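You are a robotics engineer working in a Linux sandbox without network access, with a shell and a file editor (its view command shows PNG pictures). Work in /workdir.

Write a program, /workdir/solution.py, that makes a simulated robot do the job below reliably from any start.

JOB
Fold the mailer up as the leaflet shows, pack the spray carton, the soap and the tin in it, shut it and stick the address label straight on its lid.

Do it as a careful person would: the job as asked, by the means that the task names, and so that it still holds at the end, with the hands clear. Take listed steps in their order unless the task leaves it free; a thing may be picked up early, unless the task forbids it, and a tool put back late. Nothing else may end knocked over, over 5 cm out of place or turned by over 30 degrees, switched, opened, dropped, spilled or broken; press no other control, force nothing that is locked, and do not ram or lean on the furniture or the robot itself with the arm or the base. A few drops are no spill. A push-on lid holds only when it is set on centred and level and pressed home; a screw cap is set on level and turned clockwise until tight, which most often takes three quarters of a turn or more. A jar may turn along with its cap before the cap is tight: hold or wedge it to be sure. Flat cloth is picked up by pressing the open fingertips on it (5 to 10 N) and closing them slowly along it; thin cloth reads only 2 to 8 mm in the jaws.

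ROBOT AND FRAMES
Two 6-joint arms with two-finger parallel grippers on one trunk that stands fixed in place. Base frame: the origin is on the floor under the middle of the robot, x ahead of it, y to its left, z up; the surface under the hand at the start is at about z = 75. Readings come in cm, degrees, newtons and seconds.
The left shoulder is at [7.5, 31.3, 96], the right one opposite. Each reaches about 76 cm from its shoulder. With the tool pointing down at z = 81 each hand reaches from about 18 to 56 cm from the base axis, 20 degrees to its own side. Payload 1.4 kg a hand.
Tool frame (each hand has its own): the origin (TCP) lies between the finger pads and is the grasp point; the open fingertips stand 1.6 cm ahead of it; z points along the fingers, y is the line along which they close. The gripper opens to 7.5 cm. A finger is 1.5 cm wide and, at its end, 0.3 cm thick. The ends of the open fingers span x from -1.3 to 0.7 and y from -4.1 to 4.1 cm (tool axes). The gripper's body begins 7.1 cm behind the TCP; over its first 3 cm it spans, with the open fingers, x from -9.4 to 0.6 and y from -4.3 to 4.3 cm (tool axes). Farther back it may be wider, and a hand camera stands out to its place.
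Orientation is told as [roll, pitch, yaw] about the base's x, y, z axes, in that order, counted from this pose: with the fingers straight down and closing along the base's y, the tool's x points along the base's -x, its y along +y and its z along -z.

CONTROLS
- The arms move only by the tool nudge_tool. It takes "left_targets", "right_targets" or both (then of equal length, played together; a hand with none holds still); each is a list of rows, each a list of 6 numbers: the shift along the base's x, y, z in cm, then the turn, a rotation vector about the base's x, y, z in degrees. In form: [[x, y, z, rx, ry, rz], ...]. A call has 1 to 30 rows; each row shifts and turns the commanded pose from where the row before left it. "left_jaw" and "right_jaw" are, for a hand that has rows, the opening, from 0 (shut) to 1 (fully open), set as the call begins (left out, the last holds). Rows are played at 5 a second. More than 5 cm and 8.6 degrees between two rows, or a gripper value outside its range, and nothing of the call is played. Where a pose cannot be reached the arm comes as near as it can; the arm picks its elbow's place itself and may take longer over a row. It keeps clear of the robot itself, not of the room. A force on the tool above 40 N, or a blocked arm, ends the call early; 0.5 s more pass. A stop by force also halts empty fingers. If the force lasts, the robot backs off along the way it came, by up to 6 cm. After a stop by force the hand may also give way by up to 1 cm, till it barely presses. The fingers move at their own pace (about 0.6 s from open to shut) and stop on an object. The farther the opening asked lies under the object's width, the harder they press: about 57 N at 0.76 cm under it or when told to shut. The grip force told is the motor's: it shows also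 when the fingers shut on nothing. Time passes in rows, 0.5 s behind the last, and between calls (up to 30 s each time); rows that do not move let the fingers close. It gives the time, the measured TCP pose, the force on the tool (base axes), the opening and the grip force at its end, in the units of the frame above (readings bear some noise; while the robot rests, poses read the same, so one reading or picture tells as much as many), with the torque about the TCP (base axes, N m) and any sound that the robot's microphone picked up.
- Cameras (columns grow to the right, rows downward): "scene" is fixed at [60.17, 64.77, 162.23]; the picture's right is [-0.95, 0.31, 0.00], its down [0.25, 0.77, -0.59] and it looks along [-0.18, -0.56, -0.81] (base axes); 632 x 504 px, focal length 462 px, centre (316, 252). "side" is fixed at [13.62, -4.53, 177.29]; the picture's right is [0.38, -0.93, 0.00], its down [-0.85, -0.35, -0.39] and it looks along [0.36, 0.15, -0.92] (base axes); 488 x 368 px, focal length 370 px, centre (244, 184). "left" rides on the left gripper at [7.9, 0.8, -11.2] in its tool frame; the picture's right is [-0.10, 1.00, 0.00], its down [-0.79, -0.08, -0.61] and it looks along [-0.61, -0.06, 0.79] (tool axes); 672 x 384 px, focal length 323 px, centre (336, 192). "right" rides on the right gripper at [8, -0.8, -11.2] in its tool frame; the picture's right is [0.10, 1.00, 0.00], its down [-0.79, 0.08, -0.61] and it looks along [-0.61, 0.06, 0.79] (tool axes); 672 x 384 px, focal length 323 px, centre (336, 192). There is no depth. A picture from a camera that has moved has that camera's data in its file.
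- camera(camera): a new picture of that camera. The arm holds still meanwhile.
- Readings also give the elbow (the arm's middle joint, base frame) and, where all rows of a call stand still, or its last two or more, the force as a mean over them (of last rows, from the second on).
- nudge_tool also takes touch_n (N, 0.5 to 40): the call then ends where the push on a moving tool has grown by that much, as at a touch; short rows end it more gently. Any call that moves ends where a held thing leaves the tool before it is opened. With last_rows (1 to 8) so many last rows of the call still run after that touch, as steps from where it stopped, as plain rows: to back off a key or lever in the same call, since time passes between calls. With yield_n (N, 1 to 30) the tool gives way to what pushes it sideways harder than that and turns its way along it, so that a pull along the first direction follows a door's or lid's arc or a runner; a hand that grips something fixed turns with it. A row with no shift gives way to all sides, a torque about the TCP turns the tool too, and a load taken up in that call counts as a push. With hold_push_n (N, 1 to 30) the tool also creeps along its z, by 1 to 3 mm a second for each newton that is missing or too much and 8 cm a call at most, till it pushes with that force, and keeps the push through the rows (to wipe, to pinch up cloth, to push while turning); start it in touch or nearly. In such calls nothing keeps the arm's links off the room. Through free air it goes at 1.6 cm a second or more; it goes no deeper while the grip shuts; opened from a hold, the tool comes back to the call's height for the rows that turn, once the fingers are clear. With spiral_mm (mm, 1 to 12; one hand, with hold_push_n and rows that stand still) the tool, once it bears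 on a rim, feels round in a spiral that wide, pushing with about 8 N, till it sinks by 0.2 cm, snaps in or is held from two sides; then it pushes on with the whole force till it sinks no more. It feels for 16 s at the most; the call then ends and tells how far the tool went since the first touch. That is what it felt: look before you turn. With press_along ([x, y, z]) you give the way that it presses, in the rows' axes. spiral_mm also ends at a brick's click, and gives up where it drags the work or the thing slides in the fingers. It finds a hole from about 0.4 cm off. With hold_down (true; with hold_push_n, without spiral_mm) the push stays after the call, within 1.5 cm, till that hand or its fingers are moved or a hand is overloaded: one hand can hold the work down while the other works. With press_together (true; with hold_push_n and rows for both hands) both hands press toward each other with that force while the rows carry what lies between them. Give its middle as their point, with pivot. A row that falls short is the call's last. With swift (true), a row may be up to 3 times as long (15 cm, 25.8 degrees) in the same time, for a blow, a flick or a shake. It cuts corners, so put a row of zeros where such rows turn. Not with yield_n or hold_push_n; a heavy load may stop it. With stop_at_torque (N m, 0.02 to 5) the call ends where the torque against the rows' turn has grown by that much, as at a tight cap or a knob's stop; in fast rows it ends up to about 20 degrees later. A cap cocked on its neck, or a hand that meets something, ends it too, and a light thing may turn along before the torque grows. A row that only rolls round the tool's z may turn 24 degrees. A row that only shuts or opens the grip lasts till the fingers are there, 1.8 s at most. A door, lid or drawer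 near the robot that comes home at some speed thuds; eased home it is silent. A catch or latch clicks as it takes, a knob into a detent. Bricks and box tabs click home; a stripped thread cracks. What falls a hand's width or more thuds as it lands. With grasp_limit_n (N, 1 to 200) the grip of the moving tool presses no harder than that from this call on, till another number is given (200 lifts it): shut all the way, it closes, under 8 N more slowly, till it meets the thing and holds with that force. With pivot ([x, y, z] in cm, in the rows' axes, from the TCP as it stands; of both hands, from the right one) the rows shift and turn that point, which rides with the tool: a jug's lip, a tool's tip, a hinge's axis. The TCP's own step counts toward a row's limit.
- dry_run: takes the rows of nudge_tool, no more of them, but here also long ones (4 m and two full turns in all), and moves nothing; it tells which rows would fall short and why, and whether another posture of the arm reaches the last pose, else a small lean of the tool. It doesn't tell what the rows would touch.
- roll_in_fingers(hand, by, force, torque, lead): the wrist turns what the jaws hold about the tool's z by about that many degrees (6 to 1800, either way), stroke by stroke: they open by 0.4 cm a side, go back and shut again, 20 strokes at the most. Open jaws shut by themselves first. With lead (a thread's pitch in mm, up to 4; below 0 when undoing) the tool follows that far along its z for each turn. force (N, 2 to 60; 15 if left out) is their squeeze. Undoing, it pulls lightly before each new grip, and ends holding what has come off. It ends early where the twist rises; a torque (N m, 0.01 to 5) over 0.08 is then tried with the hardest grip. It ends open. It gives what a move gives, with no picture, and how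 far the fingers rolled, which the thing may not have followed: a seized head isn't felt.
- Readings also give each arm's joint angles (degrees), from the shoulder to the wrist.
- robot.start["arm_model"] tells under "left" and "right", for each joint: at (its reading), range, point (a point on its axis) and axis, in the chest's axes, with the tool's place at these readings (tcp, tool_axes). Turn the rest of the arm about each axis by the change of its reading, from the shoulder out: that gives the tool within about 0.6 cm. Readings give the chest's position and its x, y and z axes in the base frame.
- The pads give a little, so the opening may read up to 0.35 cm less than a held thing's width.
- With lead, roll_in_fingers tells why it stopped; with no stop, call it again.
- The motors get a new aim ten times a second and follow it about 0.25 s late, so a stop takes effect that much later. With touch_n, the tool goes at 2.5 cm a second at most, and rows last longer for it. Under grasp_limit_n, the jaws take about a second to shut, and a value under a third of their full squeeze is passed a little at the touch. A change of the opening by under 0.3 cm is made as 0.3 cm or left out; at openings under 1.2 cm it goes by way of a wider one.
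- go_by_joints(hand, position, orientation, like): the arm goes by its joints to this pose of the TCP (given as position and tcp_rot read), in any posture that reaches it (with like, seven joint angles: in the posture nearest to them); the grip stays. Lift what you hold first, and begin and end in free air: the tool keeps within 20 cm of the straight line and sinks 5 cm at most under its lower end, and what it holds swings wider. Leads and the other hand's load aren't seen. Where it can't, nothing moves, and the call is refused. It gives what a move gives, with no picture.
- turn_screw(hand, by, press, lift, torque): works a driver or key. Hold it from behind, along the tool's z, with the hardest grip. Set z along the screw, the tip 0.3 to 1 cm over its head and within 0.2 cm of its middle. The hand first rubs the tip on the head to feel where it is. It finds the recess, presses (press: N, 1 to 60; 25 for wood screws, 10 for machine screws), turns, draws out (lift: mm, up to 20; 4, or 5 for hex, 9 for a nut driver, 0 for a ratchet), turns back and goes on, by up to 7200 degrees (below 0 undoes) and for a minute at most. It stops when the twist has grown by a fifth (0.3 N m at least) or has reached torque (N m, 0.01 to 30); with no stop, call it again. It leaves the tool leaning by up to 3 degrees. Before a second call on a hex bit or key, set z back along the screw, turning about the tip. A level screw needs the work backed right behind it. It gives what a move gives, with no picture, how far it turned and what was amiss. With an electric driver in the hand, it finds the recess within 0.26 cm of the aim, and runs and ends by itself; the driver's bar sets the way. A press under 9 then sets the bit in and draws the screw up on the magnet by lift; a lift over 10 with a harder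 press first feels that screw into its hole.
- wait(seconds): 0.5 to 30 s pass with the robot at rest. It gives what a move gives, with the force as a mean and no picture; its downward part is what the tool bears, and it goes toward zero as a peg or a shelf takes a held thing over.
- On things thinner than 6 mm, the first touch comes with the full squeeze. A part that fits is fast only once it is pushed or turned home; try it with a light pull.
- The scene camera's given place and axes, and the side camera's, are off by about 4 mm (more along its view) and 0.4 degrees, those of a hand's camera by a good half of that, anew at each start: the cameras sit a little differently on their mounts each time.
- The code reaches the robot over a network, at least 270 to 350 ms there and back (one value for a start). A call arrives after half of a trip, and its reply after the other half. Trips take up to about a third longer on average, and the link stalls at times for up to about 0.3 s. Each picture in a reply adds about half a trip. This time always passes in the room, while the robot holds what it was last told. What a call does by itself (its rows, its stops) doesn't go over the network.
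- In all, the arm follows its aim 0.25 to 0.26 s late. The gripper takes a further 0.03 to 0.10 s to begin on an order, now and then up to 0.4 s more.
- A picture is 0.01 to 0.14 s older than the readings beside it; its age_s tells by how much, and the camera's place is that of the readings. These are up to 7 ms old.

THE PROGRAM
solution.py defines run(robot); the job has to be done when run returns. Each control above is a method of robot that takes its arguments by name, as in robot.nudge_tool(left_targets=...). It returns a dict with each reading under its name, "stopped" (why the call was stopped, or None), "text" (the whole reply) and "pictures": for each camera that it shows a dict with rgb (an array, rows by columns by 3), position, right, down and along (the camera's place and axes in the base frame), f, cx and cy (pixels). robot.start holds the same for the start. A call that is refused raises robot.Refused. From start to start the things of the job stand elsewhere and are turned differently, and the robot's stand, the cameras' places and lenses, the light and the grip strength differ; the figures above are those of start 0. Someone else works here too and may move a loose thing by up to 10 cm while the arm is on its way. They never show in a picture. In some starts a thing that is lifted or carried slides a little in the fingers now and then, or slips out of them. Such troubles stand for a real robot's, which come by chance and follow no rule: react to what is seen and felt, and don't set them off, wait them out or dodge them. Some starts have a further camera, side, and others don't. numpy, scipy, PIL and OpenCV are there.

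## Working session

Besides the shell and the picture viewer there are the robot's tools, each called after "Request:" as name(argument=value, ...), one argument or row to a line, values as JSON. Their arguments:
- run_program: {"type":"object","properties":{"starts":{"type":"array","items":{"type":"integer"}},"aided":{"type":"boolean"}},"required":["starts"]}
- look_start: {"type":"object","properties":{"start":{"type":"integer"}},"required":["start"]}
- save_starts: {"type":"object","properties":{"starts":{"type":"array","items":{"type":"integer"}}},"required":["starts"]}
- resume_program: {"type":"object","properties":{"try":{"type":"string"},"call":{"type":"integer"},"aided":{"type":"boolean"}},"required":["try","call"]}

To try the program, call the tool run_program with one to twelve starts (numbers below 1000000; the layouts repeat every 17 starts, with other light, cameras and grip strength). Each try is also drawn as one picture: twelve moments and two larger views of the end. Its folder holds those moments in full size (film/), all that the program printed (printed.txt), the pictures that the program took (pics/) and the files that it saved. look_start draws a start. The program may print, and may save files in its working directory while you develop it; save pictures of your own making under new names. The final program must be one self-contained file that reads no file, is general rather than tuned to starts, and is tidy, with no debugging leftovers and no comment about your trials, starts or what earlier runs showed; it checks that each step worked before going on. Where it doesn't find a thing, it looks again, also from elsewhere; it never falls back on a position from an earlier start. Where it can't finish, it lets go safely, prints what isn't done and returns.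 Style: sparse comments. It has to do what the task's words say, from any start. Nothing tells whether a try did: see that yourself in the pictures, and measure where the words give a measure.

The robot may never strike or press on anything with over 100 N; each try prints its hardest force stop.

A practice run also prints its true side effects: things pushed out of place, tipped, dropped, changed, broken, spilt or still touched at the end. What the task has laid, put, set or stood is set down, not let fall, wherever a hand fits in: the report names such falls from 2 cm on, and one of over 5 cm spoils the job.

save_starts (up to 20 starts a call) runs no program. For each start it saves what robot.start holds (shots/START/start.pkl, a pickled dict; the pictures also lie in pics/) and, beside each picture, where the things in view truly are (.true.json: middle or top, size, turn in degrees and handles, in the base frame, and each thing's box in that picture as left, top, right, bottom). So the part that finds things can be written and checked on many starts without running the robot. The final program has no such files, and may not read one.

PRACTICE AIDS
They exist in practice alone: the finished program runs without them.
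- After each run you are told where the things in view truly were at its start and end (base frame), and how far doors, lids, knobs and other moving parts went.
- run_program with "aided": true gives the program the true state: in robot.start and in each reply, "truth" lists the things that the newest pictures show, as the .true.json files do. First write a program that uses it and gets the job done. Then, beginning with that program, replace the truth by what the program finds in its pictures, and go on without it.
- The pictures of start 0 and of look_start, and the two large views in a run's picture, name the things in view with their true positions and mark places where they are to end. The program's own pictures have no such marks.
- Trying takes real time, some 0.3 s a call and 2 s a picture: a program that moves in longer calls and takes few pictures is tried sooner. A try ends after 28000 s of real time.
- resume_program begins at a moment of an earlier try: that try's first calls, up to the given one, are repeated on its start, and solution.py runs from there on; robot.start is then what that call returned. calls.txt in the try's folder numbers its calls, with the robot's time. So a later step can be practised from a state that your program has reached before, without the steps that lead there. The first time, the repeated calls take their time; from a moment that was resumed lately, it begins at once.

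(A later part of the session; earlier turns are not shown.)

```bash
cd /workdir; cat dev/src/d_look.py dev/src/d_move.py
```

```text
def hand_points(p,R,gap):
    share=np.linspace(0,1,7)[:,None,None,None]
    return p+np.vstack([(part[:,None]*share+part*(1-share)).reshape(-1,3) for part in hand_parts(gap)])@R.T
def distance(points,blocks):
    """The least distance of points from blocks, each given by its axes, middle and half sizes."""
    return min([np.linalg.norm(np.maximum(np.abs((points-c)@R)-half,0),axis=-1).min() for R,c,half in blocks],default=99.)
def blocks_of(body):
    if isinstance(body,Mailer):
        return [(R,t+R@(corners.max(0)+corners.min(0))/2,np.ptp(corners,axis=0)/2+.15*Z) for corners,R,t,_ in body.faces()]
    R,c=body.axes(),body.origin(); half=vec(*body.size)/2
    if isinstance(body,Label): return [(R,c+R@vec(4.3,0,3.75),vec(6,5.9,3.8)),(R,c+7.4*Z,vec(4,3,.2))]
    return [(R,c+half[2]*Z,half)]
def reaching(side,p,yaw=0,least=5):
    """A hand pointing down at p, leaning back toward its shoulder as far as the distance asks."""
    out=vec(p[0]-6,p[1]-30*side,0); lean=np.interp(norm(out)+.5*max(p[2]-TABLE-8,0),[30,45,56,65],[least,max(least,9),27,46])
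    return spin(unit(np.cross(out,Z)),lean)@tool(yaw)

class Watcher(Rig):
    """Keeps track of the mailer and of the other things on the table."""
    def survey(s):
        """Find the flat mailer, calibrate arms and cameras on its outline, then find all else."""
        spread=dict(x=3,y=3,yaw=8); s.firm=set()
        for _ in range(3):
            s.frame(0,0,0)
            s.play({HAND[side]:[(vec(25,5+24*side,19),tool(-20*side))] for side in SIDES},jaw=0,step=4,turn=8)
            views=s.look(*s.fixed,*s.arms)
            mailer=fit(search(Mailer(x=38.,y=5.),views,21,54,3),views,spread,(4,3,2,1.5,1,.6,.4),True)
            x,y=np.clip(mailer['x'],32,42),np.clip(mailer['y'],-8,16)
            for u,v,z,yaw,du,out in ((31-x,None,20,0,15,0),(3,22,15,-85,0,15),(7,15,13,-35,20,25),(-2,15,13,60,10,25),(-4,10,12,0,25,10)):
                s.play({HAND[side]:[(vec(x+u,y+v*side if v else 38*side,z),tool(yaw*side,du,-out*side))] for side in SIDES},step=4,turn=8)
                views+=s.look(*s.arms)
            mailer=fit(mailer,views,spread,(2.5,2,1.5,1,.6,.4,.3),True)
            if mailer.support[1]>.85: break
            for bias in s.bias.values(): bias[:]=0
        else: raise Failed('the flat mailer was not found')
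        for arm in s.arms.values(): arm.goal=arm.fk(arm.q)[:2]
        s.adopt(mailer); s.things={}
        for kind in GOODS+(Label,): s.find(kind,views)
        s.measure_table(Plan(views,0))
    def adopt(s,mailer): s.mailer=mailer; s.frame(mailer['x'],mailer['y'],mailer['yaw'])
    def measure_table(s,plan):
        """Mark the table's top, and find its front edge and the foot of the leaflet that stands at its back."""
        known=Plan.raster(sum(map(blocks_of,[s.mailer,*s.things.values()]),[]),1.5)
        bare=plan.seen&(known==0); warm=warmth(plan.rgb); middle=np.s_[50:100,70:210]
        wood=np.where(bare,np.sign(warm-.5*np.median(warm[middle][bare[middle]])),0)
        front=np.cumsum(wood[:70,70:210].sum(1)).argmin()
        back=int(np.median(np.cumsum(cv2.blur((wood+known)[100:145,120:170],(11,1)),0).argmax(0)))+100
        s.edge,s.foot=plan.CORNER[0]+plan.CELL*vec(front,back)
        s.table=cv2.medianBlur(np.uint8((wood>0)|(known>0)),13); s.table[:front]=s.table[back:]=0
    def find(s,kind,views,near=None):
        """Find a thing in the pictures; failing that, look for it from elsewhere."""
        for x,y in ((31,38),(42,28),(30,16),(40,44),(30,-16),(31,-38),(None,None)):
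            plan=Plan(views,kind.size[2]); options=[plan.spot(kind)]+([plan.spot(kind,near)] if near is not None else [])
            for thing,likeness in options[::-1]:
                if likeness<.4: continue
                thing=fit(thing,views,dict(x=1,y=1,yaw=10),(1,.7,.5,.3,.3))
                if thing.support[0]>25 and thing.support[1]>.5: s.things[kind]=thing; return thing
            if x is None: raise Failed(f'the {kind.name} was not found')
            side=kind.side*int(np.sign(y)); h=HAND[side]; p=vec(x,kind.side*y,TABLE+20)
            s.go(h,(s.aim(h)[0]*[1,1,0]+18*Z,None),(s.local(p),s.axes.T@reaching(side,p,0,12)),step=4,turn=8)
            views=views[-4:]+s.look(h,*s.fixed)
    def locate(s,expected={},hands=HAND.values()):
        """Measure the mailer's place and creases, and move the frame to it.

        expected gives the creases that were just worked: an angle, or the least, likeliest and greatest.
        """
        views=s.look(*s.fixed,*hands); guess=s.mailer.posed({k:np.median(a) for k,a in expected.items()})
        spread=dict(x=1.5,y=1.5,yaw=5); spread.update({k:1 if k in s.firm else 10 if k in expected else 4 for k in guess.pose if k in CUT})
        def agreement(mailer): return sum(v.agreement(mailer) for v in views)
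        def refine(mailer):
            for v in views: v.error[:]=0; v.place()
            mailer=fit(mailer,views,spread); spans={k:a for k,a in expected.items() if np.ndim(a)}
            for k,(least,likely,greatest) in spans.items():
                angles=[mailer[k],*np.arange(least,greatest+1,6.)]
                mailer=max((mailer.posed({k:a}) for a in angles),key=lambda m:agreement(m)-.03*abs(m[k]-likely))
            return fit(mailer,views,spread,(.8,.5,.3)) if spans else mailer
        mailer=refine(guess)
        if mailer.support[1]<.7: mailer=max(mailer,refine(search(guess,views,12,22.5)),key=agreement)
        s.adopt(mailer)
        return mailer
    def park(s,*sides):
        """Lift hands clear, to where their cameras overlook the mailer."""
        ways={}
        for side in sides or SIDES:
            p=s.aim(HAND[side])[0]; spot=s.origin+vec(-6,22*side,18); spot[0]=np.clip(spot[0],25,36)
            ways[HAND[side]]=[vec(*p[:2],max(p[2],12)),(s.local(spot),s.axes.T@reaching(side,spot,-15*side))]
        s.play(ways,step=4,turn=8)
    def obstacles(s,*but):
        leaning=spin(Y,30); leaflet=(leaning,vec(s.foot,10,TABLE)+leaning@vec(5,0,15),vec(5,30,20))
        shelf=(np.eye(3),vec(0,0,TABLE),vec(15.5,70,11.5))
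        return [leaflet,shelf]+[b for body in (s.mailer,*s.things.values()) if type(body) not in but for b in blocks_of(body)]
    def rooms(s,h,poses,gap,blocks):
        """How far a hand would stay from the blocks in a row of base frame poses; below zero from where it cannot follow."""
        arm=copy.copy(s.arms[h]); arm.q=arm.posture(*poses[0][:2]); rooms=np.full(len(poses),-1.)
        for k,(p,R,*_) in enumerate(poses):
            try: arm.q=arm.solve(p,R)
            except Unreachable: break
            rooms[k]=min(distance(hand_points(p,R,gap),blocks),1.5)
        return rooms
# What the work sweeps through, as (least u, greatest u, greatest |v|): at the height of the goods, and of the label feeder.
FLAT_LOW,FLAT_HIGH=((-13,30,15),(-6,14,24.5),(-2,4,27),(6,11,19)),((-8,10,29),(10,18,23),(18,30,15))
ROLL_LOW,ROLL_HIGH=((-18,7,19),(-6,6,24.5),(-3,1,28.5)),((-16,4,37),(4,8,25))
WORK_X=41.5
SHUTTING=(41,1)
def zone(at,spans): return [(np.eye(3),vec(at[0]+(a+b)/2,at[1],TABLE),vec((b-a)/2,v,9)) for a,b,v in spans]

class Arranger(Watcher):
    """Slides the mailer and the goods to where both hands can work on them."""
    def hover(s,h,*way,**options): return s.go(h,*way,step=3.5,turn=8,free=True,**options)
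    def press(s,h,p,R,force):
        s.hover(h,(p-10*R[:,2],R),p+1.4*Z,jaw=0); s.go(h,p,(p,None,-force*Z),step=.7)
    def withdraw(s,h,by=9):
        p,R=s.aim(h); s.go(h,p,p-R[:,2]*by)
    def bear_down(s,h,force): s.go(h,(*s.aim(h),-force*Z))
    def travel(s,h,p,R,gap,blocks,vias=([],),load=0,**options):
        """Go to a pose of the base frame by the first of some ways that keeps the hand and its load clear."""
        def room(way):
            poses=arm.plan([(p,R,ZERO) for p,R in way],3,15); rooms=s.rooms(h,poses,gap,blocks)
            if load: rooms=np.minimum(rooms,[distance(p+circle(load),blocks) for p,_,_ in poses])
            return rooms.min()+rooms.mean()/10
        arm=s.arms[h]; start,turned=arm.goal; middle=arm.fk((arm.q+arm.posture(p,R))/2)[1]; ways=[]
        for via in vias:
            for style,ending in ((R,1),(middle,2),(middle,1),(tool(0,10),1),(tool(0,10),2),(turned,1)):
                ways.append([(at,turned if norm((at-start)[:2])<1 else style if len(via)-k>=ending else R) for k,at in enumerate(via)]+[(p,R)])
        best=(-9,)
        for way in ways:
            best=max(best,(room(way),way),key=lambda option:option[0])
            if best[0]>1.6: break
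        return s.hover(h,*[(s.local(p),s.axes.T@R) for p,R in best[1]],**options)
    def roundabout(s,h,p):
        """Ways to a place: straight, or wide of the box."""
        side=1 if h=='left' else -1; start=s.arms[h].goal[0]; up=vec(*start[:2],max(start[2],TABLE+12.5))
        return [[up]]+[[up,s.mailer.origin()+vec(u,v*side,13)] for u,v in ((-3,24),(5,29),(-8,20),(5,36))]
    def choose_places(s):
        """Choose where the flaps are creased and where the side walls are rolled, with the hands clear of the feeder."""
        feeder=Plan.raster(blocks_of(s.things[Label]),1.5)
        def beside(x,spans,ys): return x,min(ys,key=lambda y:(feeder&Plan.raster(zone((x,y),spans))).sum())
        s.creasing=beside(np.clip(s.foot-30.5,33,max(35.5,s.edge+9)),FLAT_HIGH,range(3,13))
        s.rolling=beside(WORK_X,ROLL_HIGH,range(s.creasing[1],19))
        s.packing=WORK_X,min(s.rolling[1],10); s.swept=zone(s.creasing,FLAT_LOW)+zone(s.packing,ROLL_LOW+((0,12,19),))
        s.swept+=zone((WORK_X,s.creasing[1]),ROLL_LOW[:2])+zone(s.rolling,ROLL_LOW[:2])
        for t in np.linspace(0,1,6): s.swept+=blocks_of(s.dragged(t))
    def dragged(s,t):
        """The mailer part of the way to where it is creased; it keeps to the left, away from the feeder."""
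        x,y=s.creasing[0]-s.mailer['x'],s.creasing[1]-s.mailer['y']
        return s.mailer.posed(dict(x=s.mailer['x']+x*t,y=s.mailer['y']+y*(min(2*t,1) if y>0 else t),yaw=s.mailer['yaw']*(1-t)))
    def berth(s,thing,slack=0):
        """The nearest place in a straight line at which a thing is out of the way and easy to pick up."""
        others=[b for kind in GOODS if kind is not type(thing) and kind in s.things for b in blocks_of(s.things[kind])]
        feeder=Plan.raster(blocks_of(s.things[Label]),2); x,y=Plan.GRID; here=thing.origin()
        solid=Plan.raster(others)|feeder; reach=np.hypot(x-6,y-30*thing.side); edges=Plan.leeway(thing,1-s.table)
        margin=np.min([Plan.leeway(thing,solid)-3,Plan.leeway(thing,Plan.raster(s.swept))-1,edges-1,51-reach,x-29,y*thing.side-5],0)
        if margin[tuple(Plan.cell(here))]>-slack: return None
        passage=np.minimum(Plan.leeway(thing,solid|Plan.raster(blocks_of(s.mailer))),edges+1)
        cost=np.hypot(x-here[0],y-here[1])-12*np.minimum(margin,1.5); least=min(passage[tuple(Plan.cell(here))]-.4,.7)
        for k in cost.argsort(None)[:3000]:
            goal=vec(x.flat[k],y.flat[k],TABLE)
            if passage[tuple(Plan.cell(np.linspace(here,goal,40)).T)].min()>=least: return goal if norm(goal-here)>1.5 else None
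    def approach(s,kind,pose,gap):
        """Hover over a thing and measure it anew, till it is found where it was expected."""
        h=HAND[kind.side]; s.frame(0,0,0)
        for _ in range(4):
            was=s.things[kind]; p,R=pose(was); p=s.world(p+vec(0,0,12.5-p[2])-3*R[:,2]*[1,1,0])
            s.travel(h,p,R,gap,s.obstacles(),s.roundabout(h,p),jaw=gap,grasp_limit_n=200)
            thing=s.find(kind,s.look(h),was.origin())
            if norm(thing.origin()-was.origin())>2: continue
            p,R=pose(thing); s.hover(h,(p+4.5*Z,R)); was,thing=thing,s.find(kind,s.look(h),thing.origin())
            if norm(thing.origin()-was.origin())<1.5: return thing
        raise Failed(f'the {kind.name} would not stay put')
    def slide(s,kind,slack=0):
        """Slide one of the goods to its berth under the fingertips."""
        h=HAND[kind.side]
        def on_top(at): return vec(*at[:2],kind.size[2]),reaching(kind.side,at,heading(at-vec(6,30*kind.side,0)),4)
        for _ in range(3):
            if s.berth(s.things[kind],slack) is None: break
            thing=s.approach(kind,lambda thing:on_top(thing.origin()),2); goal=s.berth(thing,slack); slack=max(slack,.5)
            if goal is None: break
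            here=thing.origin(); p,R=on_top(here); push=3*unit(goal-here)-6*Z
            s.go(h,(p+1.2*Z,R),p,(p,R,-6*Z),step=.8)
            s.go(h,*[(*on_top(at),push) for at in np.linspace(here,goal,5)[1:]],step=1,turn=3,still=1)
            s.go(h,s.aim(h),s.aim(h)[0]+6*Z); s.find(kind,s.look(h),goal)
        s.go(h,s.aim(h)[0]*[1,1,0]+max(s.aim(h)[0][2],13)*Z); s.adopt(s.mailer)
    def clear_table(s):
        s.choose_places()
        for _ in range(2):
            for kind in GOODS:
                if s.berth(s.things[kind],.5) is not None: s.slide(kind)
    def drag(s):
        """Slide the flat mailer under two fingertips."""
        def at(side,t,push=0):
            def spot(t): m=s.dragged(t); return m.origin()+m.axes()@vec(u,13*side,.3)
            return s.local(spot(t)),s.axes.T@reaching(side,spot(t),0,3),push*(.55*s.axes.T@unit(spot(t)-spot(t-.01))-Z)
        for attempt in range(7):
            u=8.5 if s.mailer['x']-13*abs(sind(s.mailer['yaw']))<30 else 0
            s.play({HAND[side]:[(at(side,0)[0]+z*Z,at(side,0)[1]) for z in (12,6)] for side in SIDES},jaw=0,step=3.5,turn=8,free=True)
            was=s.origin; s.locate()
            if norm(s.origin-was)>1.5: continue
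            if norm(s.origin[:2]-s.creasing)<1.2+.2*attempt and abs(s.mailer['yaw'])<3+.5*attempt: return s.park()
            s.play({HAND[side]:[at(side,0)[0]+1.3*Z,at(side,0),(*at(side,0)[:2],-8*Z)] for side in SIDES},step=.9)
            s.play({HAND[side]:[at(side,t,8) for t in np.linspace(0,1,9)[1:]] for side in SIDES},step=1,turn=3,still=1)
            s.play({HAND[side]:[at(side,1),at(side,1)[0]+4*Z] for side in SIDES}); s.adopt(s.dragged(1))
        raise Failed('the mailer would not slide')
```

```bash
cd /workdir; cat dev/src/e_fold.py
```

```text
def torque(angle,length):
    """What it takes to bend a fresh crease, in N cm."""
    return .03*length*min(angle,13+.43*(angle-13))

class Flap:
    """Poses for raising a flat panel with the outer finger, which pushes on its cut edge and then on its underside."""
    GAP=5
    def __init__(s,u,v,depth): s.side,s.hinge,s.depth=int(np.sign(v)),vec(u,v,.15),depth
    def at(s,angle,radius,tilt=8,along=0,across=0,lift=0,down=0):
        out=s.side*Y; Q,T=spin(s.side*X,angle),spin(s.side*X,-tilt)
        return s.hinge+Q@(out*radius+(lift-.15)*Z)-T@out*s.GAP/2,T@tool(0,6),Q@(across*Z-along*out)-down*Z

def on_front(side,inward,v,radius=4.3,push=(0,0),out=30):
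    """A pose with the jaws across the front wall while that leans out a little."""
    return vec(-5.64,side*v,.15)+spin(Y,-11)@vec(inward,0,radius),tool(-90*side,11,-out*side),vec(push[0],push[1]*side,0)
def on_back_ear(side,wall,du,down=0,back=0):
    R=tool(0,du)
    return vec(5.64,9.4*side,.15)+spin(Y,-wall)@vec(4.4,0,3.2)-R[:,2]*back,R,-down*Z
def on_back_ears(*way): return {h:[on_back_ear(side,*point) for point in way] for side,h in HAND.items()}
def on_inner_wall(outer,top,inner,along):
    """The v and z of a point on the outer face of the inner side wall."""
    def way(angle): return vec(cosd(angle),sind(angle))
    return vec(9.83,.15)+6.9*way(outer)+.68*way(outer+top)+along*way(outer+top+inner)+.2*way(outer+top+inner-90)
def astride(side,z,down=0,out=0): return vec(3,9.5*side,z),tool(0,45),vec(0,out*side,-down)

class Folder(Arranger):
    """Makes the open box out of the flat mailer."""
    def pick_edge(s,flap):
        """Catch a flat panel's cut edge on a fingertip, by friction."""
        h,r=HAND[flap.side],flap.depth
        for _ in range(4):
            s.hover(h,flap.at(0,r+1.1,lift=8),jaw=flap.GAP); s.locate(hands=[h])
            s.hover(h,flap.at(0,r+1.1,lift=3),flap.at(0,r+1.1,lift=1.2))
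            s.go(h,flap.at(0,r+1.1,down=4),flap.at(0,r-.2,along=3.5,down=4),flap.at(0,r,along=8.5,down=4),step=.5,still=1)
            s.go(h,flap.at(0,r,along=8.5,down=2),flap.at(0,r,along=8.5),flap.at(8,r,along=8.5,across=1),step=.2)
            if (s.tip(h)-s.aim(h)[0])[1]*flap.side>-2.2: return
            s.go(h,flap.at(0,r,lift=2.5))
    def raise_flaps(s,side):
        """Bend up the end of a side panel, so that a finger fits under it later, and fold the back ear."""
        h,other=HAND[side],HAND[-side]; inner,top,ear=('inner',side),('top',side),('back ear',side)
        def raised(): return s.mailer[inner]+s.mailer[top]>12
        for _ in range(4):
            if raised() and s.mailer[ear]>72: return
            s.press(other,vec(7,-3.5*side,.3),tool(0,20,30*side),20)
            if not raised():
                flap=Flap(1,17.1*side,6.9); r=flap.depth; s.pick_edge(flap)
                s.go(h,*[flap.at(a,r,along=9,across=1.5) for a in (20,30,40,50,60)],step=.8)
                s.go(h,flap.at(45,r,along=2),flap.at(30,r+1),flap.at(35,r+3),step=1.5)
                s.mailer.pose.update({inner:20,top:5})
            if s.mailer[ear]<=72:
                flap=Flap(8.5,9.48*side,5.12); r=flap.depth
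                if s.mailer[ear]<9:
                    s.pick_edge(flap); s.go(h,*[flap.at(a,r,along=9,across=1.5) for a in (18,28,38)],step=.6)
                    s.go(h,flap.at(25,r,along=3),flap.at(15,r+1),step=1)
                else: s.hover(h,flap.at(0,r+1.5,15,lift=9),flap.at(15,r+1),jaw=flap.GAP)
                s.go(h,flap.at(3,r+1.3,28),flap.at(0,r+.8,30,down=1),step=1)
                s.go(h,flap.at(0,r-.6,30,2,down=1),flap.at(15,r-1,30,2,1),*[flap.at(a,3.8,30,1,torque(a,6.3)/3.8) for a in (30,45,65)],step=.7)
                over=[flap.at(a,3.8,np.interp(a,[90,150],[28,18]),0,torque(a,6.3)/3.8,-.15) for a in np.linspace(80,172,8)]
                s.go(h,*over,flap.at(176,3.8,18,0,12,-.15),step=1.2,still=3)
                s.go(h,*[flap.at(a,r,20) for a,r in ((172,3.8),(150,3.8),(120,4),(90,4.5),(80,8))],step=1.5)
            s.withdraw(other); s.park(); s.locate({inner:(0,20,36),ear:(0,90,102)})
        raise Failed('the flaps did not stay up')
    def raise_front(s):
        """Tip the mailer by a back ear, take the front wall from below, stand it up and crease it."""
        h,other,v='right','left',-5.5
        def finger(p,du,out,gap,force=ZERO):
            R=tool(90,du,out); return vec(*p)-R[:,1]*gap/2,R,force
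        def wall(angle,radius,out,du,share,along=0):
            Q=spin(Y,angle); return finger(vec(-5.64,v,.15)+Q@vec(-radius,0,-.2),du,out,5,Q@vec(along*share,0,share*torque(angle,19)/radius))
        def tipped(angle): return on_back_ear(1,back-angle,26-angle)
        back=s.take_back_ears(26,1); s.go(other,*[tipped(a) for a in (7,14,21)],step=1,turn=3,still=1)
        s.hover(h,finger((-12.9,v,13),5,15,7.5),finger((-12.9,v,8),15,15,7.5),jaw=7.5)
        s.go(h,finger((-12.8,v,4.7),20,15,7.5),finger((-10.9,v,3.8),20,15,7.5),step=1)
        s.play({h:[s.aim(h)],other:[tipped(21),tipped(11)]},jaw={h:0},step=.5,turn=2,grasp_limit_n=30)
        s.grip(h,0,30); s.grip(other,3); s.withdraw(other,6)
        s.go(h,finger((-5.64,v,5.6),0,25,0),step=1,turn=4); s.go(h,finger((-5.64,v,3.2),0,25,0),step=1)
        s.locate({'front':88}); s.press(other,vec(1.5,5,.3),tool(-90,0,-30),18); s.locate()
        s.go(h,wall(85,3.6,28,3,.3),wall(80,5.9,30,12,.6,-3),jaw=5,brace=other,step=1)
        s.go(h,*[wall(a,5.7,30,10,1.1) for a in (90,105,118,127)],brace=other,step=1); s.wait(20)
        s.go(h,*[wall(a,5.7,30,10,share) for a,share in ((115,.7),(100,.3),(80,0))],on_front(-1,0,4.5),brace=other,step=1.5)
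        s.grip(h,0,40); s.withdraw(other,10); s.go(h,s.aim(h),(*s.aim(h),-10*Z))
    def fold_front_ear(s,side):
        """Sweep a front ear round and pinch it flat on the wall, which the other hand holds."""
        h,other=HAND[side],HAND[-side]
        def finger(inward,v,gap=5.4,radius=4.3,push=(0,0)): return on_front(side,inward-gap/2,v,radius,push,34)
        s.hover(h,finger(-2.2,16,radius=11),jaw=5.4); s.locate({'front':79}); s.hover(h,finger(-2.2,13.5))
        s.go(h,*[finger(n,v,push=F) for n,v,F in ((0,13.5,(.5,0)),(2,13.1,(1.5,-.5)),(3.3,11.9,(1.5,-1)),(3.4,10.2,(.5,-2)))],step=1,brace=other)
        s.go(h,finger(3.3,9.8,4.2,push=(0,-2)),finger(3.3,7.8,4.2,push=(0,-3)),jaw=4.2,step=.7,brace=other,grasp_limit_n=200)
        s.go(h,finger(.1,7,0),jaw=0,step=.3,brace=other,grasp_limit_n=30); s.grip(h,0,30); s.bear_down(h,10)
        s.mailer.pose['front ear',side]=168
    def leave_front(s,side):
        h=HAND[side]; v=abs(s.aim(h)[0][1])
        s.go(h,on_front(side,0,v),on_front(side,1,v),jaw=4.2,step=.4,grasp_limit_n=200)
        s.go(h,on_front(side,1,v+1,8.5),on_front(side,1,v+3,12))
    def fold_front(s):
        s.raise_front(); s.fold_front_ear(1); s.leave_front(-1); s.fold_front_ear(-1); s.leave_front(1)
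        s.locate({('front ear',1):103}); s.press('left',vec(1,5,.3),tool(-90,0,-30),18); s.leave_front(-1); s.withdraw('left',10); s.park()
        s.locate({'front':(30,68,90),**{('front ear',side):(0,103,115) for side in SIDES}})
    def take_back_ears(s,du,*sides):
        """Pinch back ears, and tell the angle of the back wall."""
        def above(wall,du,back): return {HAND[side]:[on_back_ear(side,wall,du,0,back)] for side in sides}
        s.play(above(s.mailer['back'],du+10,8),jaw=4,step=3.5,turn=8,free=True); wall=s.locate(hands=[HAND[side] for side in sides])['back']
        s.play(above(wall,du+2,3),free=True); s.play(above(wall,du,0),step=1.5,free=True)
        for side in sides: s.grip(HAND[side],0)
        return wall
    def leave_back_ear(s,side):
        h=HAND[side]; s.go(h,s.aim(h),step=.7); s.grip(h,3.5); p,R=s.aim(h)
        s.go(h,p+vec(-2,0,5),(p+vec(-2,7*side,9),tool(0,20,-20*side)))
    def raise_back(s,goal,end):
        """Turn the back wall up by both its ears, stroke by stroke, and slide the mailer to a place meanwhile."""
        def stroke(last):
            s.play(on_back_ears(*[(a,du+a-wall,max(a-68,0)*.33) for a in np.linspace(wall,last,6)]),turn=5,still=1)
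            return last,du+last-wall
        du=max(17,s.mailer['back']-38); wall=s.take_back_ears(du,*SIDES)
        while wall<58:
            wall=stroke(min(wall+39,62))[0]; du=max(17,wall-38)
            for side,h in HAND.items():
                s.grip(h,2); s.go(h,on_back_ear(side,wall,du),turn=8,still=1); s.grip(h,0)
        wall,du=stroke(max(wall,72)); s.carry(goal,*SIDES); stroke(end)
        s.mailer.pose.pop('lid',0); s.mailer.pose['back']=91
    def crease_back(s):
        s.raise_back((WORK_X,s.creasing[1]),96); s.wait(12)
        s.play(on_back_ears((85,47,4),(70,32,1),(58,22)),turn=5)
        s.play(on_back_ears((58,22)),jaw=3.5,still=2); s.play(on_back_ears((58,26,0,7))); s.park(); s.locate({'back':(0,52,90)})
    def lay_bar(s):
        """Stand the back wall up, lay the left hand's open fingers on the left ears and draw the front wall up by closing them."""
        h,other='left','right'; R=tool(90,0,-45)
        def at(u,z,force=ZERO): return vec(u,4,z-.45),R,force
        s.raise_back(s.rolling,92); s.go(other,s.aim(other)); s.grip(other,2)
        s.go(other,(s.aim(other)[0]+vec(1,0,.9),tool(0,48)),still=1); s.grip(other,0); s.bear_down(other,14); s.leave_back_ear(1)
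        s.go(h,(vec(-7,15,15),tool(0,20,-30)),jaw=7.5,step=3,turn=8); a=s.locate({'back':90})['front']
        u,z=-1.4+2.6*sind(a)-6.56*cosd(a),.15+6.56*sind(a)+2.6*cosd(a)
        s.hover(h,(vec(-5,10,14),tool(70,10,-35)),at(u,11),at(u,z+1.2))
        s.go(h,at(u,z+.1),at(u,z-.2,vec(1,0,-7)),step=.4,still=1)
        for gap,t in ((6.7,.35),(5.9,.7),(5,1)): s.go(h,at(u*(1-t),z+(6.7-z)*t,vec(1,0,-10-5*t)),jaw=gap,step=.4,still=1)
        s.go(h,at(0,6.7,-18*Z)); s.leave_back_ear(-1)
    def lift_bar(s):
        p=s.aim('left')[0]
        s.go('left',p,p+vec(-.3,0,1.5),p+vec(-4,0,4),(vec(-6,10,14),tool(70,10,-35)),(vec(-7,15,15),tool(0,20,-30)),step=3,turn=8)
    def bar_walls(s):
        """Hold front and back wall nearly upright with the left hand alone."""
        for _ in range(3):
            s.lay_bar()
            if s.ease_walls(): return
            s.lift_bar(); s.park(); s.locate({'front':(36,68,90),'back':(24,46,90)})
        raise Failed('the front and back wall did not stay up')
    def ease_walls(s):
        """Spread and shift the fingers till both walls lean out a little, so that the side wall's top fits between them."""
        h='left'; p,R=s.arms[h].goal; gap,push=s.gap(h),0
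        def hold(**options): s.go(h,(s.local(p),s.axes.T@R,vec(push,0,-18)),**options)
        for _ in range(7):
            mailer=s.locate({'front':(66,87,90),'back':(42,87,90)}); front,back=mailer['front'],mailer['back']
            if min(front,back)<70: break
            if max(abs(front-87.3),abs(back-86.7))<2.4: return True
            if abs(front+back-174)>2.8:
                gap=np.clip(gap+(front+back-174)/8.2,3.6,6.6); hold(jaw=gap,still=2,grasp_limit_n=200); continue
            way=np.sign(back-front); goal=s.tip(h)[0]-.04*push+.045*(back-front)
            while (goal-s.tip(h)[0]+.04*push)*way>0 and push*way<10:
                push+=.7*way; hold(still=1)
            push-=2*way; hold()
        return 83.5<min(front,back) and max(front,back)<91
    def unbar(s):
        s.lift_bar(); s.locate(); s.go('right',astride(-1,s.tip('right')[2],2)); s.carry(s.packing,-1); s.bear_down('right',8); s.locate()
    def roll_wall(s,side):
        """Lift a side panel, roll it over the ears and pinch it down till its tabs click into the base."""
        h=HAND[side]
        def finger(at,out,gap=0,push=(0,0),u=-.5,du=25):
            R=tool(0,du,-out*side); return vec(u,at[0]*side,at[1])+R[:,1]*side*gap/2,R,vec(0,push[0]*side,push[1])
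        def under(angles,out,depth): return finger(on_inner_wall(*angles,6.6)+vec(.5,0)-depth*vec(sind(out-16),cosd(out-16)),out)
        s.hover(h,finger((26,9),30),finger((26,1.2),38),jaw=0)
        s.go(h,finger((23.2,.7),38),under((0,8,30),38,2.2),under((3,11,42),38,4.8),step=1.2,still=1)
        s.go(h,under((26,10,34),34,4.8),finger(on_inner_wall(45,10,33,2.2),27),finger(on_inner_wall(62,10,33,2.5),20),step=1.2)
        s.go(h,finger(on_inner_wall(74,11,36,2.9),20,7.5),jaw=7.5,step=.6,grasp_limit_n=200)
        s.go(h,finger((7.2,9.6),18,7.5,(-1,-1)),finger((5.8,8.5),17,7.5,(-1,-2)),finger((4.8,7.1),15,7.5,(0,-2)),step=1)
        s.go(h,finger((4.6,5.5),8,5.8,(0,-2)),jaw=5.8,step=.5); s.go(h,finger((5.4,4.3),3,4.6,(0,-2)),jaw=4.6,step=.5)
        s.go(h,finger((6.3,3.6),0,3.8,(0,-1),3,45),jaw=3.8,step=.8,turn=5)
        s.go(h,astride(side,3.2),jaw=0,step=.3,grasp_limit_n=7,still=3); s.grip(h,0,7)
    def seat_wall(s,side):
        """Squeeze the wall to draw its tabs over their slots, slacken the grip and push till they click."""
        h=HAND[side]; arm=s.arms[h]; s.heard=''
        for _ in range(6):
            s.go(h,astride(side,3.2))
            if s.grip(h,0)>1: s.grip(h,2.4); s.go(h,astride(side,2.8)); s.grip(h,0)
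            s.go(h,astride(side,3.2,0,3),jaw=0,grasp_limit_n=3,still=4)
            arm.contact=vec(.5,0,-8.7); s.go(h,astride(side,2,5,3),astride(side,2,19,3),step=.4,still=3)
            clicked='click' in s.heard
            if clicked: s.grip(h,1.3); s.go(h,astride(side,2,21),jaw=1.3,still=1)
            else: s.go(h,astride(side,2,5)); s.grip(h,2.4); s.go(h,astride(side,2,10,-2),astride(side,2,19,-3),step=.4,still=2)
            s.go(h,astride(side,2.2,8),jaw=2.4); arm.contact=ZERO
            if clicked: break
        s.grip(h,0,30)
        if 'click' not in s.heard: raise Failed('the tabs did not click home')
        creases={(name,side):90 for name in ('outer','top','inner','front ear','back ear')}
        s.mailer.pose.update(creases,front=87,back=87); s.firm|={*creases,'front','back'}
    def carry(s,goal,*sides):
        """Slide the mailer to a place with the hands that hold it."""
        shift,turn=s.local(vec(*goal,TABLE)),-s.mailer['yaw']; ways={}
        for h in map(HAND.get,sides):
            (p,R),force=s.aim(h),s.axes.T@s.arms[h].force; push=-.5*force[2]*unit(rz(turn)@p+shift-p)
            ways[h]=[(rz(turn*t)@p+shift*t,rz(turn*t)@R,force+push) for t in np.linspace(0,1,5)]
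            ways[h]+=[ways[h][-1]]*2+[(*ways[h][-1][:2],force)]
        s.play(ways,step=.8,turn=3,still=1); s.adopt(s.mailer.posed(dict(x=goal[0],y=goal[1],yaw=0)))
    def leave_walls(s,goal=None):
        s.play({h:[(s.tip(h),tool(0,45),-2*Z)] for h in s.arms}); s.carry(goal or s.packing,*SIDES); s.play({h:[s.aim(h)] for h in s.arms},jaw=2.6,still=2,grasp_limit_n=200)
        s.play({h:[s.aim(h)[0]+vec(-2,0,3),(s.aim(h)[0]+vec(-4,0,8),tool(0,35)),(vec(-5,14*side,13),tool(0,20))] for side,h in HAND.items()})
        s.park(); s.locate()
    def place_box(s,goal):
        """Take the open box by its side walls and slide it to a place, unless it stands there."""
        for _ in range(3):
            if norm(s.origin[:2]-goal)<1.5 and abs(s.mailer['yaw'])<4: return
            s.play({h:[(vec(-4,12*side,12),tool(0,30))] for side,h in HAND.items()},jaw=4.5,step=3.5,turn=8,free=True); s.locate()
            s.play({h:[(vec(-1.5,9.5*side,9),tool(0,45)),vec(1,9.5*side,4.5)] for side,h in HAND.items()},step=1.5,free=True)
            for h in s.arms: s.grip(h,0,25)
            s.leave_walls(goal)
        raise Failed('the box would not slide')
```

```bash
cd /workdir; cat dev/src/e_pack.py dev/src/f_shut.py dev/src/g_label.py dev/src/h_job.py; cat dev/o.py; cat /tmp/ed.py; cat dev/mont.py
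```

```text
# For each of the goods: its place in the box, the hand's lean along it, and the hand's turn as it lets go.
STOWAGE={Carton:(vec(3,2.6,1.25),10,tool(-90,17,-10)),Tin:(vec(-1.7,2.6,.75),20,tool(0,20)),Soap:(vec(-.3,-5.5,1.25),26,tool(0,26,-13))}

class Packer(Folder):
    """Lays the goods in the open box."""
    def grasp(s,thing):
        """The pose across a thing that comes closest to the lean it is stowed with and leaves the hand room."""
        h,kind=HAND[thing.side],type(thing); p=thing.origin()+.45*Z; out=heading(p-vec(6,30*thing.side,0)); blocks=s.obstacles(kind)
        yaws=out+vec(0,-35,35,-70,70) if kind is Tin else thing['yaw']+vec(0,180)
        options=[(.04*less+.05*extra+.003*abs(wrap(yaw-out)+20*(kind is Carton)),spin(rz(out)@Y,-extra)@rz(yaw)@tool(0,STOWAGE[kind][1]-less))
                 for yaw in yaws for less in (0,8,16) for extra in (0,6,12,18)]
        best=(-9,)
        for cost,R in sorted(options,key=lambda option:option[0]):
            if 1.5-cost<best[0]: break
            room=s.rooms(h,[(at,R) for at in (p,p+5*Z,p+12*Z-3*R[:,2]*[1,1,0])],7.5,blocks).min()
            best=max(best,(room-cost-3*(room<.1),R),key=lambda option:option[0])
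        return p-TABLE*Z,best[1]
    def holds(s,kind): return abs(s.gap(HAND[kind.side])-kind.size[1])<.7
    def pick(s,kind):
        h=HAND[kind.side]; thing=s.approach(kind,s.grasp,7.5); p,R=s.grasp(thing)
        s.go(h,(p+2.5*Z,R),p,step=1.2); s.grip(h,0,20); s.go(h,p+3.3*Z,step=1.2); s.adopt(s.mailer)
        return s.holds(kind)
    def stow(s,kind):
        h,side=HAND[kind.side],kind.side; p,_,R=STOWAGE[kind]; over=s.world(vec(p[0]-1,p[1],11.5)); start=s.arms[h].goal[0]
        ways=[[s.world(vec(-2,v*side,z)) for z in (3.8,11.5)] for v in (20,25)]
        ways+=[[s.world(vec(7,28*side,3.8))]+ways[0]]+[way+[s.world(vec(-3,16*side,12))] for way in s.roundabout(h,over)]
        s.travel(h,over,s.axes@R,kind.size[1],s.obstacles(kind),ways,kind.size[0]/2)
        if not s.holds(kind): return False
        s.locate(); s.go(h,(p+vec(-.3,0,7),R),p+2*Z,step=2,free=True); s.go(h,p-.2*Z,step=.5,still=1); held=s.holds(kind)
        s.grip(h,kind.size[1]+.7); s.go(h,p+3*Z,p+vec(-.5,0,9),vec(-3,p[1]+3*side,13),step=2)
        return held
    def lies_inside(s,kind):
        h=HAND[kind.side]; s.hover(h,s.aim(h)[0]*[1,1,0]+13*Z,(vec(-4,12*kind.side,13),tool(0,15)),(vec(-2,2*kind.side,11),tool(0,25)),jaw=7.5)
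        thing,likeness=Plan(s.look(h,*s.fixed),kind.size[2]+.3).spot(kind,s.origin,9,TEAL); s.likeness=likeness,s.local(thing.origin())
        return likeness>.45
    def pack(s,kind):
        for _ in range(5):
            s.slide(kind,2); packed=s.pick(kind) and (s.stow(kind) or s.lies_inside(kind))
            if packed: del s.things[kind]
            s.park(kind.side)
            if packed: return
            s.find(kind,s.look(*s.fixed,HAND[kind.side]),s.things[kind].origin())
        raise Failed(f'the {kind.name} could not be packed')
def on_lid(lid,tuck,along,v,off=.2):
    """A point off the outside of the lid (along below 0) or of its tuck flap, counted from the crease between them."""
    corner=vec(5.64,v,7.04)+spin(Y,-lid)@Z*10.97
    return corner+spin(Y,-lid-(tuck if along>0 else 0))@vec(off,0,along)

class Closer(Packer):
    """Folds the lid's flaps and shuts it."""
    def hold_lid(s,side):
        h=HAND[side]; R=tool(-90*side,0,-52*side); p=vec(5.64,3.4*side,16.8)
        s.hover(h,(vec(3,20*side,19),R),vec(5.64,11*side,19.5),jaw=5); s.go(h,vec(5.64,6*side,18.7),p,step=1.5,free=True)
        s.grip(h,0); s.bear_down(h,6)
    def leave_lid(s,side):
        h=HAND[side]; s.go(h,s.aim(h)); s.grip(h,4.7); s.go(h,vec(5.64,6*side,18.7),vec(5.64,11*side,19.5),vec(7,19*side,19))
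    def fold_wing(s,side):
        """Sweep a wing round with one finger and squeeze it toward the lid, which the other hand holds."""
        h,other=HAND[side],HAND[-side]; R=tool(-90*side,0,-55*side); r=4.2
        def finger(angle,gap=4.7,share=1,radius=r):
            Q=rz(side*angle); force=Q@X*-share*torque(max(angle,0),10)/radius*vec(angle<90,1,0)
            return vec(5.64,8.7*side,13.6)+Q@vec(.2,radius*side,0)+X*gap/2,R,force
        s.hover(h,finger(-12,radius=10),finger(-20),jaw=4.7)
        s.go(h,*[finger(a) for a in (0,20,40,60,80,100,115)],step=.8,still=1,brace=other)
        for a in (138,163):
            gap=r*sind(a)-.2*cosd(a)+.15; s.go(h,finger(a,gap),jaw=gap,step=.6,still=1,brace=other)
        s.go(h,finger(163,7.5,0)[0]-X*(7.5-gap),jaw=7.5,step=1,brace=other,still=1)
        s.go(h,s.aim(h)[0]+9*side*Y,vec(3,18*side,18)); s.mailer.pose['wing',side]=87
    def fold_wings(s):
        s.hold_lid(-1); s.locate(); s.fold_wing(1); s.locate(); s.hold_lid(1); s.leave_lid(-1); s.locate(); s.fold_wing(-1); s.leave_lid(1)
        s.park(); s.locate({('wing',side):(0,87,105) for side in SIDES})
    def crease_tuck(s):
        """Pinch the tuck flap and turn it down, bending the lid back, while the other hand holds the front wall."""
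        h,other='right','left'; spot=vec(-5.64,5.5,5.6)
        def pinch(lid,tuck,share=1,back=0):
            R=tool(90,lid+tuck,40); force=(torque(tuck,16.6)+torque(-lid,17.4))/11*share
            return on_lid(lid,tuck,4.5,-2,0)-R[:,2]*back,R,spin(Y,-lid)@X*force
        s.hover(other,(vec(-5,17,15),tool(-90,0,-45)),spot+vec(0,2,5),jaw=4); s.go(other,spot,step=1.5,free=True); s.grip(other,0); s.bear_down(other,8)
        s.locate(); s.hover(h,(vec(3,-17,22),pinch(0,15)[1]),pinch(0,4,0,6),jaw=4.5); s.go(h,pinch(0,0),step=1.5); s.grip(h,0)
        s.go(h,*[pinch(0,a) for a in range(10,71,10)],turn=5,still=1,brace=other)
        for a in (15,30,45): s.go(h,pinch(7-a,71+a),pinch(-a,78+a),step=.7,still=1,brace=other)
        s.wait(15)
        s.go(h,*[pinch(*step) for step in ((-32,108,.6),(-18,92,.3),(-5,76,0),(5,71,-.2))],step=.8,turn=5,still=1,brace=other)
        s.grip(h,3); s.go(h,pinch(3,71,0,4),(vec(-3,-6,24),tool(90,35,25)))
        s.go(other,s.aim(other)); s.grip(other,3.5); s.go(other,spot+vec(0,1,4),vec(-5,17,13))
        s.park(1); s.locate({'lid':(-30,-12,12),'tuck':(0,74,96)})
    def shut(s):
        """Bring the lid down with the tuck flap drawn in between the right hand's fingers, then press it home with the left."""
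        h,other,v='right','left',-4
        def finger(lid,tuck,gap,du=0,down=0):
            R=tool(90,du,35); force=spin(Y,-lid)@X*-torque(lid+12,17.4)/7*(gap<5)-down*Z
            return on_lid(lid,tuck,4.2,v)-R[:,1]*gap/2,R,force
        def above(du,gap,off):
            R=tool(90,du,35); return on_lid(66,0,-3.5,v,off)+R[:,1]*gap/2,R
        def pressing(lid,force=0,off=.2): return on_lid(lid,0,-3,6,off),tool(-90,0,-35),spin(Y,-lid)@X*-force
        p,R,_=finger(s.mailer['lid'],s.mailer['tuck'],5.6,5); s.hover(h,(p+2.5*Z,R),p+Z,jaw=5.6)
        for lid,tuck,down in ((-5,82,1),(3,92,2),(12,103,3)): s.go(h,finger(lid,tuck,5.6,0,down),step=.7,still=1)
        s.go(h,finger(22,120,4.4,0,1),jaw=4.4,step=.6,still=1)
        s.go(h,*[finger(lid,120,4.4,lid-25,1) for lid in (30,40,50,57,66)],step=.6,turn=3,still=1)
        s.locate({'lid':68,'tuck':112},[other])
        s.hover(other,pressing(66,0,5),pressing(66,0,1.5),jaw=0); s.go(other,pressing(68,3),step=.5,still=1)
        s.go(h,above(5,5,.7),jaw=5,turn=4,still=1); s.go(h,above(0,6,5),(vec(-3,-20,15),tool(70,0,35)),jaw=6)
        for lid,force in ((77,4),(86,5),(90,10),(90,18)): s.go(other,pressing(lid,force),step=.5,still=1)
        s.wait(15); s.go(other,pressing(90),pressing(90,0,6))
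        s.mailer.pose['tuck']=88; s.park(); s.locate({'lid':(42,90,90)})
LABEL_V,LID_TOP,PINCH=-1.9,7.2,2.7

class Sticker(Label):
    """The label off its feeder, placed by the spot where it is pinched."""
    shape=[rectangle(8,6)+PINCH*X]

class Labeller(Closer):
    """Peels the label off its feeder and sticks it on the lid."""
    def label_grasp(s,label):
        """How the right hand can pinch the label's free end, and then lay it on the lid: its turn to the label, roll and lean."""
        R,blocks=label.axes(),s.obstacles(Label); p=label.origin()+R@vec(-PINCH,0,7.5); best=(-9,)
        for turn,roll,du in ((turn,roll,du) for du in (62,48) for turn in (0,-20,20,-35,35,-50) for roll in (90,-90)):
            taking,laying=R@rz(turn)@tool(roll,du),s.axes@rz(turn)@tool(roll,68)
            room=min(*s.rooms('right',[(p+R@d,taking) for d in (ZERO,vec(-4,0,3),vec(1.3,0,6))],3,blocks),
                     *s.rooms('right',[(s.world(vec(u,LABEL_V,z)),laying) for u,z in ((-PINCH,12),(-6,9))],3,blocks[:2]))
            best=max(best,(room-abs(turn)/100-(62-du)/30-.2*(roll<0),turn,roll,du))
        if best[0]<-.5: raise Failed('the label is out of reach')
        return best[1:]
    def peel(s):
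        """Pinch the label's free end and lift it off the feeder; tell the hand's turn to it, and its roll."""
        h='right'; s.hover(h,s.aim(h)[0]*[1,1,0]+16*Z)
        for _ in range(4):
            label=s.things[Label]; p=label.origin()+label.axes()@vec(-5,0,15); p[0]=max(p[0],29)
            s.travel(h,p,reaching(-1,p,label['yaw'],15),7.5,s.obstacles(),s.roundabout(h,p),jaw=7.5)
            label=s.find(Label,s.look(h),label.origin()); turn,roll,du=s.label_grasp(label)
            R=label.axes()@rz(turn)@tool(roll,du); p=label.origin()+label.axes()@vec(-4-PINCH,0,10.5)
            s.travel(h,p,R,3,s.obstacles(),[[],[p+4*Z],[p+vec(3,0,7)]],jaw=3)
            was,label=label,s.find(Label,s.look(h),label.origin())
            if norm(label.origin()-was.origin())<1.5: break
        s.frame(label['x'],label['y'],label['yaw'])
        s.hover(h,(vec(-2.5-PINCH,0,7.5),rz(turn)@tool(roll,du))); s.go(h,vec(-PINCH,0,7.5),step=1,free=True); s.grip(h,0,20)
        s.go(h,vec(.4-PINCH,0,9.5),step=.5); s.go(h,vec(1.3-PINCH,0,12),vec(1.3-PINCH,0,13.5),step=.7); s.adopt(s.mailer)
        return turn,roll
    def see_label(s,views,p,pitch):
        """The label near a place of the mailer's frame, or None."""
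        x,y,z=s.world(p)-TABLE*Z; spread=dict(x=1,y=1,z=.3,yaw=8,pitch=.4*pitch+1)
        fits=[fit(Sticker(x=x,y=y,z=z,yaw=s.mailer['yaw']+turn,pitch=pitch),views,spread) for turn in (0,-14,14)]
        label=max(fits,key=lambda label:label.support[0])
        return label if label.support[0]>25 else None
    def take_label(s):
        """Bring the label over the lid, and turn and shift the hand till the label hangs straight over its place."""
        h,other='right','left'; over=vec(-PINCH,LABEL_V,LID_TOP+4.5)
        for _ in range(3):
            turn,roll=s.peel(); p=s.world(over)
            s.travel(h,p,s.axes@rz(turn)@tool(roll,68),0,s.obstacles(Label),[[],[s.world(vec(0,-14,14))]])
            s.hover(other,(vec(2,12,16),tool(-90)),vec(2,5,16),jaw=7.5); s.locate()
            for _ in range(3):
                label=s.see_label(s.look(other,*s.fixed),s.tip(h),22)
                if label is None: break
                p,R=s.aim(h); miss,skew=(s.local(label.origin())-over)*[1,1,0],label['yaw']-s.mailer['yaw']
                if norm(miss)<.5 and abs(skew)<2: return
                s.go(h,(p-miss,rz(-skew)@R),still=1)
            else: return
            s.park(1)
        raise Failed('the label did not come off its feeder')
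    def stick_label(s):
        """Lay the label on the lid, hold its far end down, slide the fingers off it and press it on all over."""
        h,other='right','left'; held=s.aim(h)[0]*[1,1,0]+LID_TOP*Z
        def at(u,z=0,v=0): return vec(u,LABEL_V+v,LID_TOP+z)
        s.go(h,held+vec(.2,0,3),free=True); s.go(h,held+vec(.2,0,2),held+vec(.05,0,1),held+.4*Z,step=.4)
        s.hover(other,(at(2.3,5,3),tool(-90,0,-35)),at(2.3,1.5),jaw=0); s.go(other,at(2.3),(at(2.3),None,-8*Z),step=.5,still=2)
        s.go(h,held+.9*Z,jaw=1,still=2,grasp_limit_n=200); s.go(h,held+vec(-1.3,0,.9),step=.3); s.go(h,held+vec(-3.8,0,1.5),step=.6)
        s.go(h,(vec(-4,-14,16),tool(0,10,30)),step=3,turn=8)
        for u in (2.3,0,-2.6):
            s.go(other,s.aim(other)[0],s.aim(other)[0]+1.5*Z,at(u,1.5),jaw=0,step=1); s.go(other,at(u),(at(u),None,-8*Z),step=.6,still=2)
        s.withdraw(other,7); s.park(); s.locate(); label=s.see_label(s.look(*s.arms,*s.fixed),at(-PINCH),0)
        if label is None or abs(label['yaw']-s.mailer['yaw'])>5: raise Failed('the label does not lie straight on the lid')
class Job(Labeller):
    def steps(s):
        return [('survey',),('clear_table',),('drag',),('raise_flaps',1),('raise_flaps',-1),('crease_back',),('fold_front',),('bar_walls',),
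                ('roll_wall',-1),('seat_wall',-1),('unbar',),('roll_wall',1),('seat_wall',1),('leave_walls',),('pack',Carton),('pack',Tin),('pack',Soap),('place_box',SHUTTING),
                ('fold_wings',),('crease_tuck',),('shut',),('take_label',),('stick_label',)]
"""o.py RUN [START] [from:to call] [v|l] : summary of a run's logs"""
import sys,glob,re
a=sys.argv[1:]; run=a.pop(0); mode=a.pop() if a and a[-1] in('v','l','s') else ''; lo,hi=0,9999
if a and ':' in a[-1]: x,y=a.pop().split(':'); lo,hi=int(x or 0),int(y or 9999)
for d in sorted(glob.glob(f'/workdir/runs/{int(run):03d}_start'+(a[0] if a else '*'))):
    print('###',d.split('/')[-1]); n=0; last=''
    for l in open(d+'/o.txt'):
        m=re.search(r'(?:^#|@|call |!! )(\d+)',l); n=int(m[1]) if m else n
        if not lo<=n<=hi: continue
        if l[0]=='#' and (mode!='v' or l.rstrip().endswith('|') and 0): continue
        if l.startswith('  @') and mode not in('v','l'): continue
        if l.startswith(' !!'):
            l=re.sub(r"hand out of reach, approached as far as the arm can: row \d+ |; the commanded pose.*|\(the readings.*|the arm would |the force on the tool passed its ",'',l).replace('"','').replace("'",'')
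            k=re.sub(r'[\d.]+','',l)
            if k==last and mode!='v': continue
            last=k
        if mode=='s' and not re.match('== (EXC|end)',l): continue
        print(re.sub(r' +',' ',l.rstrip()).replace('[ ','[').replace(' ]',']').replace('. ',' ').replace('.]',']').replace('-0 ','0 ').replace('0.','.').replace(' .',' .') if 0 else re.sub(r'\.(?=[ \]])','',re.sub(r' +',' ',l.rstrip())).replace('[ ','[').replace(' ]',']'))
def sub(f,a,b):
    f='/workdir/dev/src/'+f; t=open(f).read(); assert t.count(a)==1,(f,a,t.count(a)); open(f,'w').write(t.replace(a,b))
def between(f,a,b,new):
    f='/workdir/dev/src/'+f; t=open(f).read(); i=t.index(a); j=t.index(b,i) if b else len(t); open(f,'w').write(t[:i]+new+t[j:])
import sys,glob,os,numpy as np,cv2
# usage: mont.py run cols scale [ids...] ; pictures of a run in one sheet
run=sorted(glob.glob(f'/workdir/runs/{sys.argv[1]}*'))[-1] if sys.argv[1]!='last' else sorted(glob.glob('/workdir/runs/*'),key=os.path.getmtime)[-1]
cols=int(sys.argv[2]); sc=float(sys.argv[3])
fs=sorted(f for f in glob.glob(run+'/pics/*.png') if not os.path.basename(f).startswith('000'))
sel=sys.argv[4:]
for a in list(sel):
    if a in('scene','side','left','right'): fs=[f for f in fs if a in os.path.basename(f)]; sel.remove(a)
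    elif ':' in a: i,j=a.split(':'); fs=fs[int(i or 0):int(j) if j else None]; sel.remove(a)
if sel: fs=[f for f in fs if str(int(os.path.basename(f).split('_')[0])) in sel]
W,H=int(672*sc),int((504 if any('scene' in f for f in fs) else 384)*sc)
ims=[]
for f in fs:
    im=cv2.imread(f); n=os.path.basename(f)[:-4]
    im=(255*(im/255.)**0.8).astype(np.uint8)
    im=cv2.resize(im,None,fx=sc,fy=sc,interpolation=cv2.INTER_AREA if sc<1 else cv2.INTER_CUBIC)
    c=np.zeros((H,W,3),np.uint8); im=im[:H,:W]; c[:im.shape[0],:im.shape[1]]=im
    cv2.putText(c,n,(4,16),0,.55,(0,0,255),2); ims.append(c)
while len(ims)%cols: ims.append(ims[0]*0)
cv2.imwrite('/tmp/m.png',np.vstack([np.hstack(ims[i:i+cols]) for i in range(0,len(ims),cols)]))
print(run,len(fs))
```

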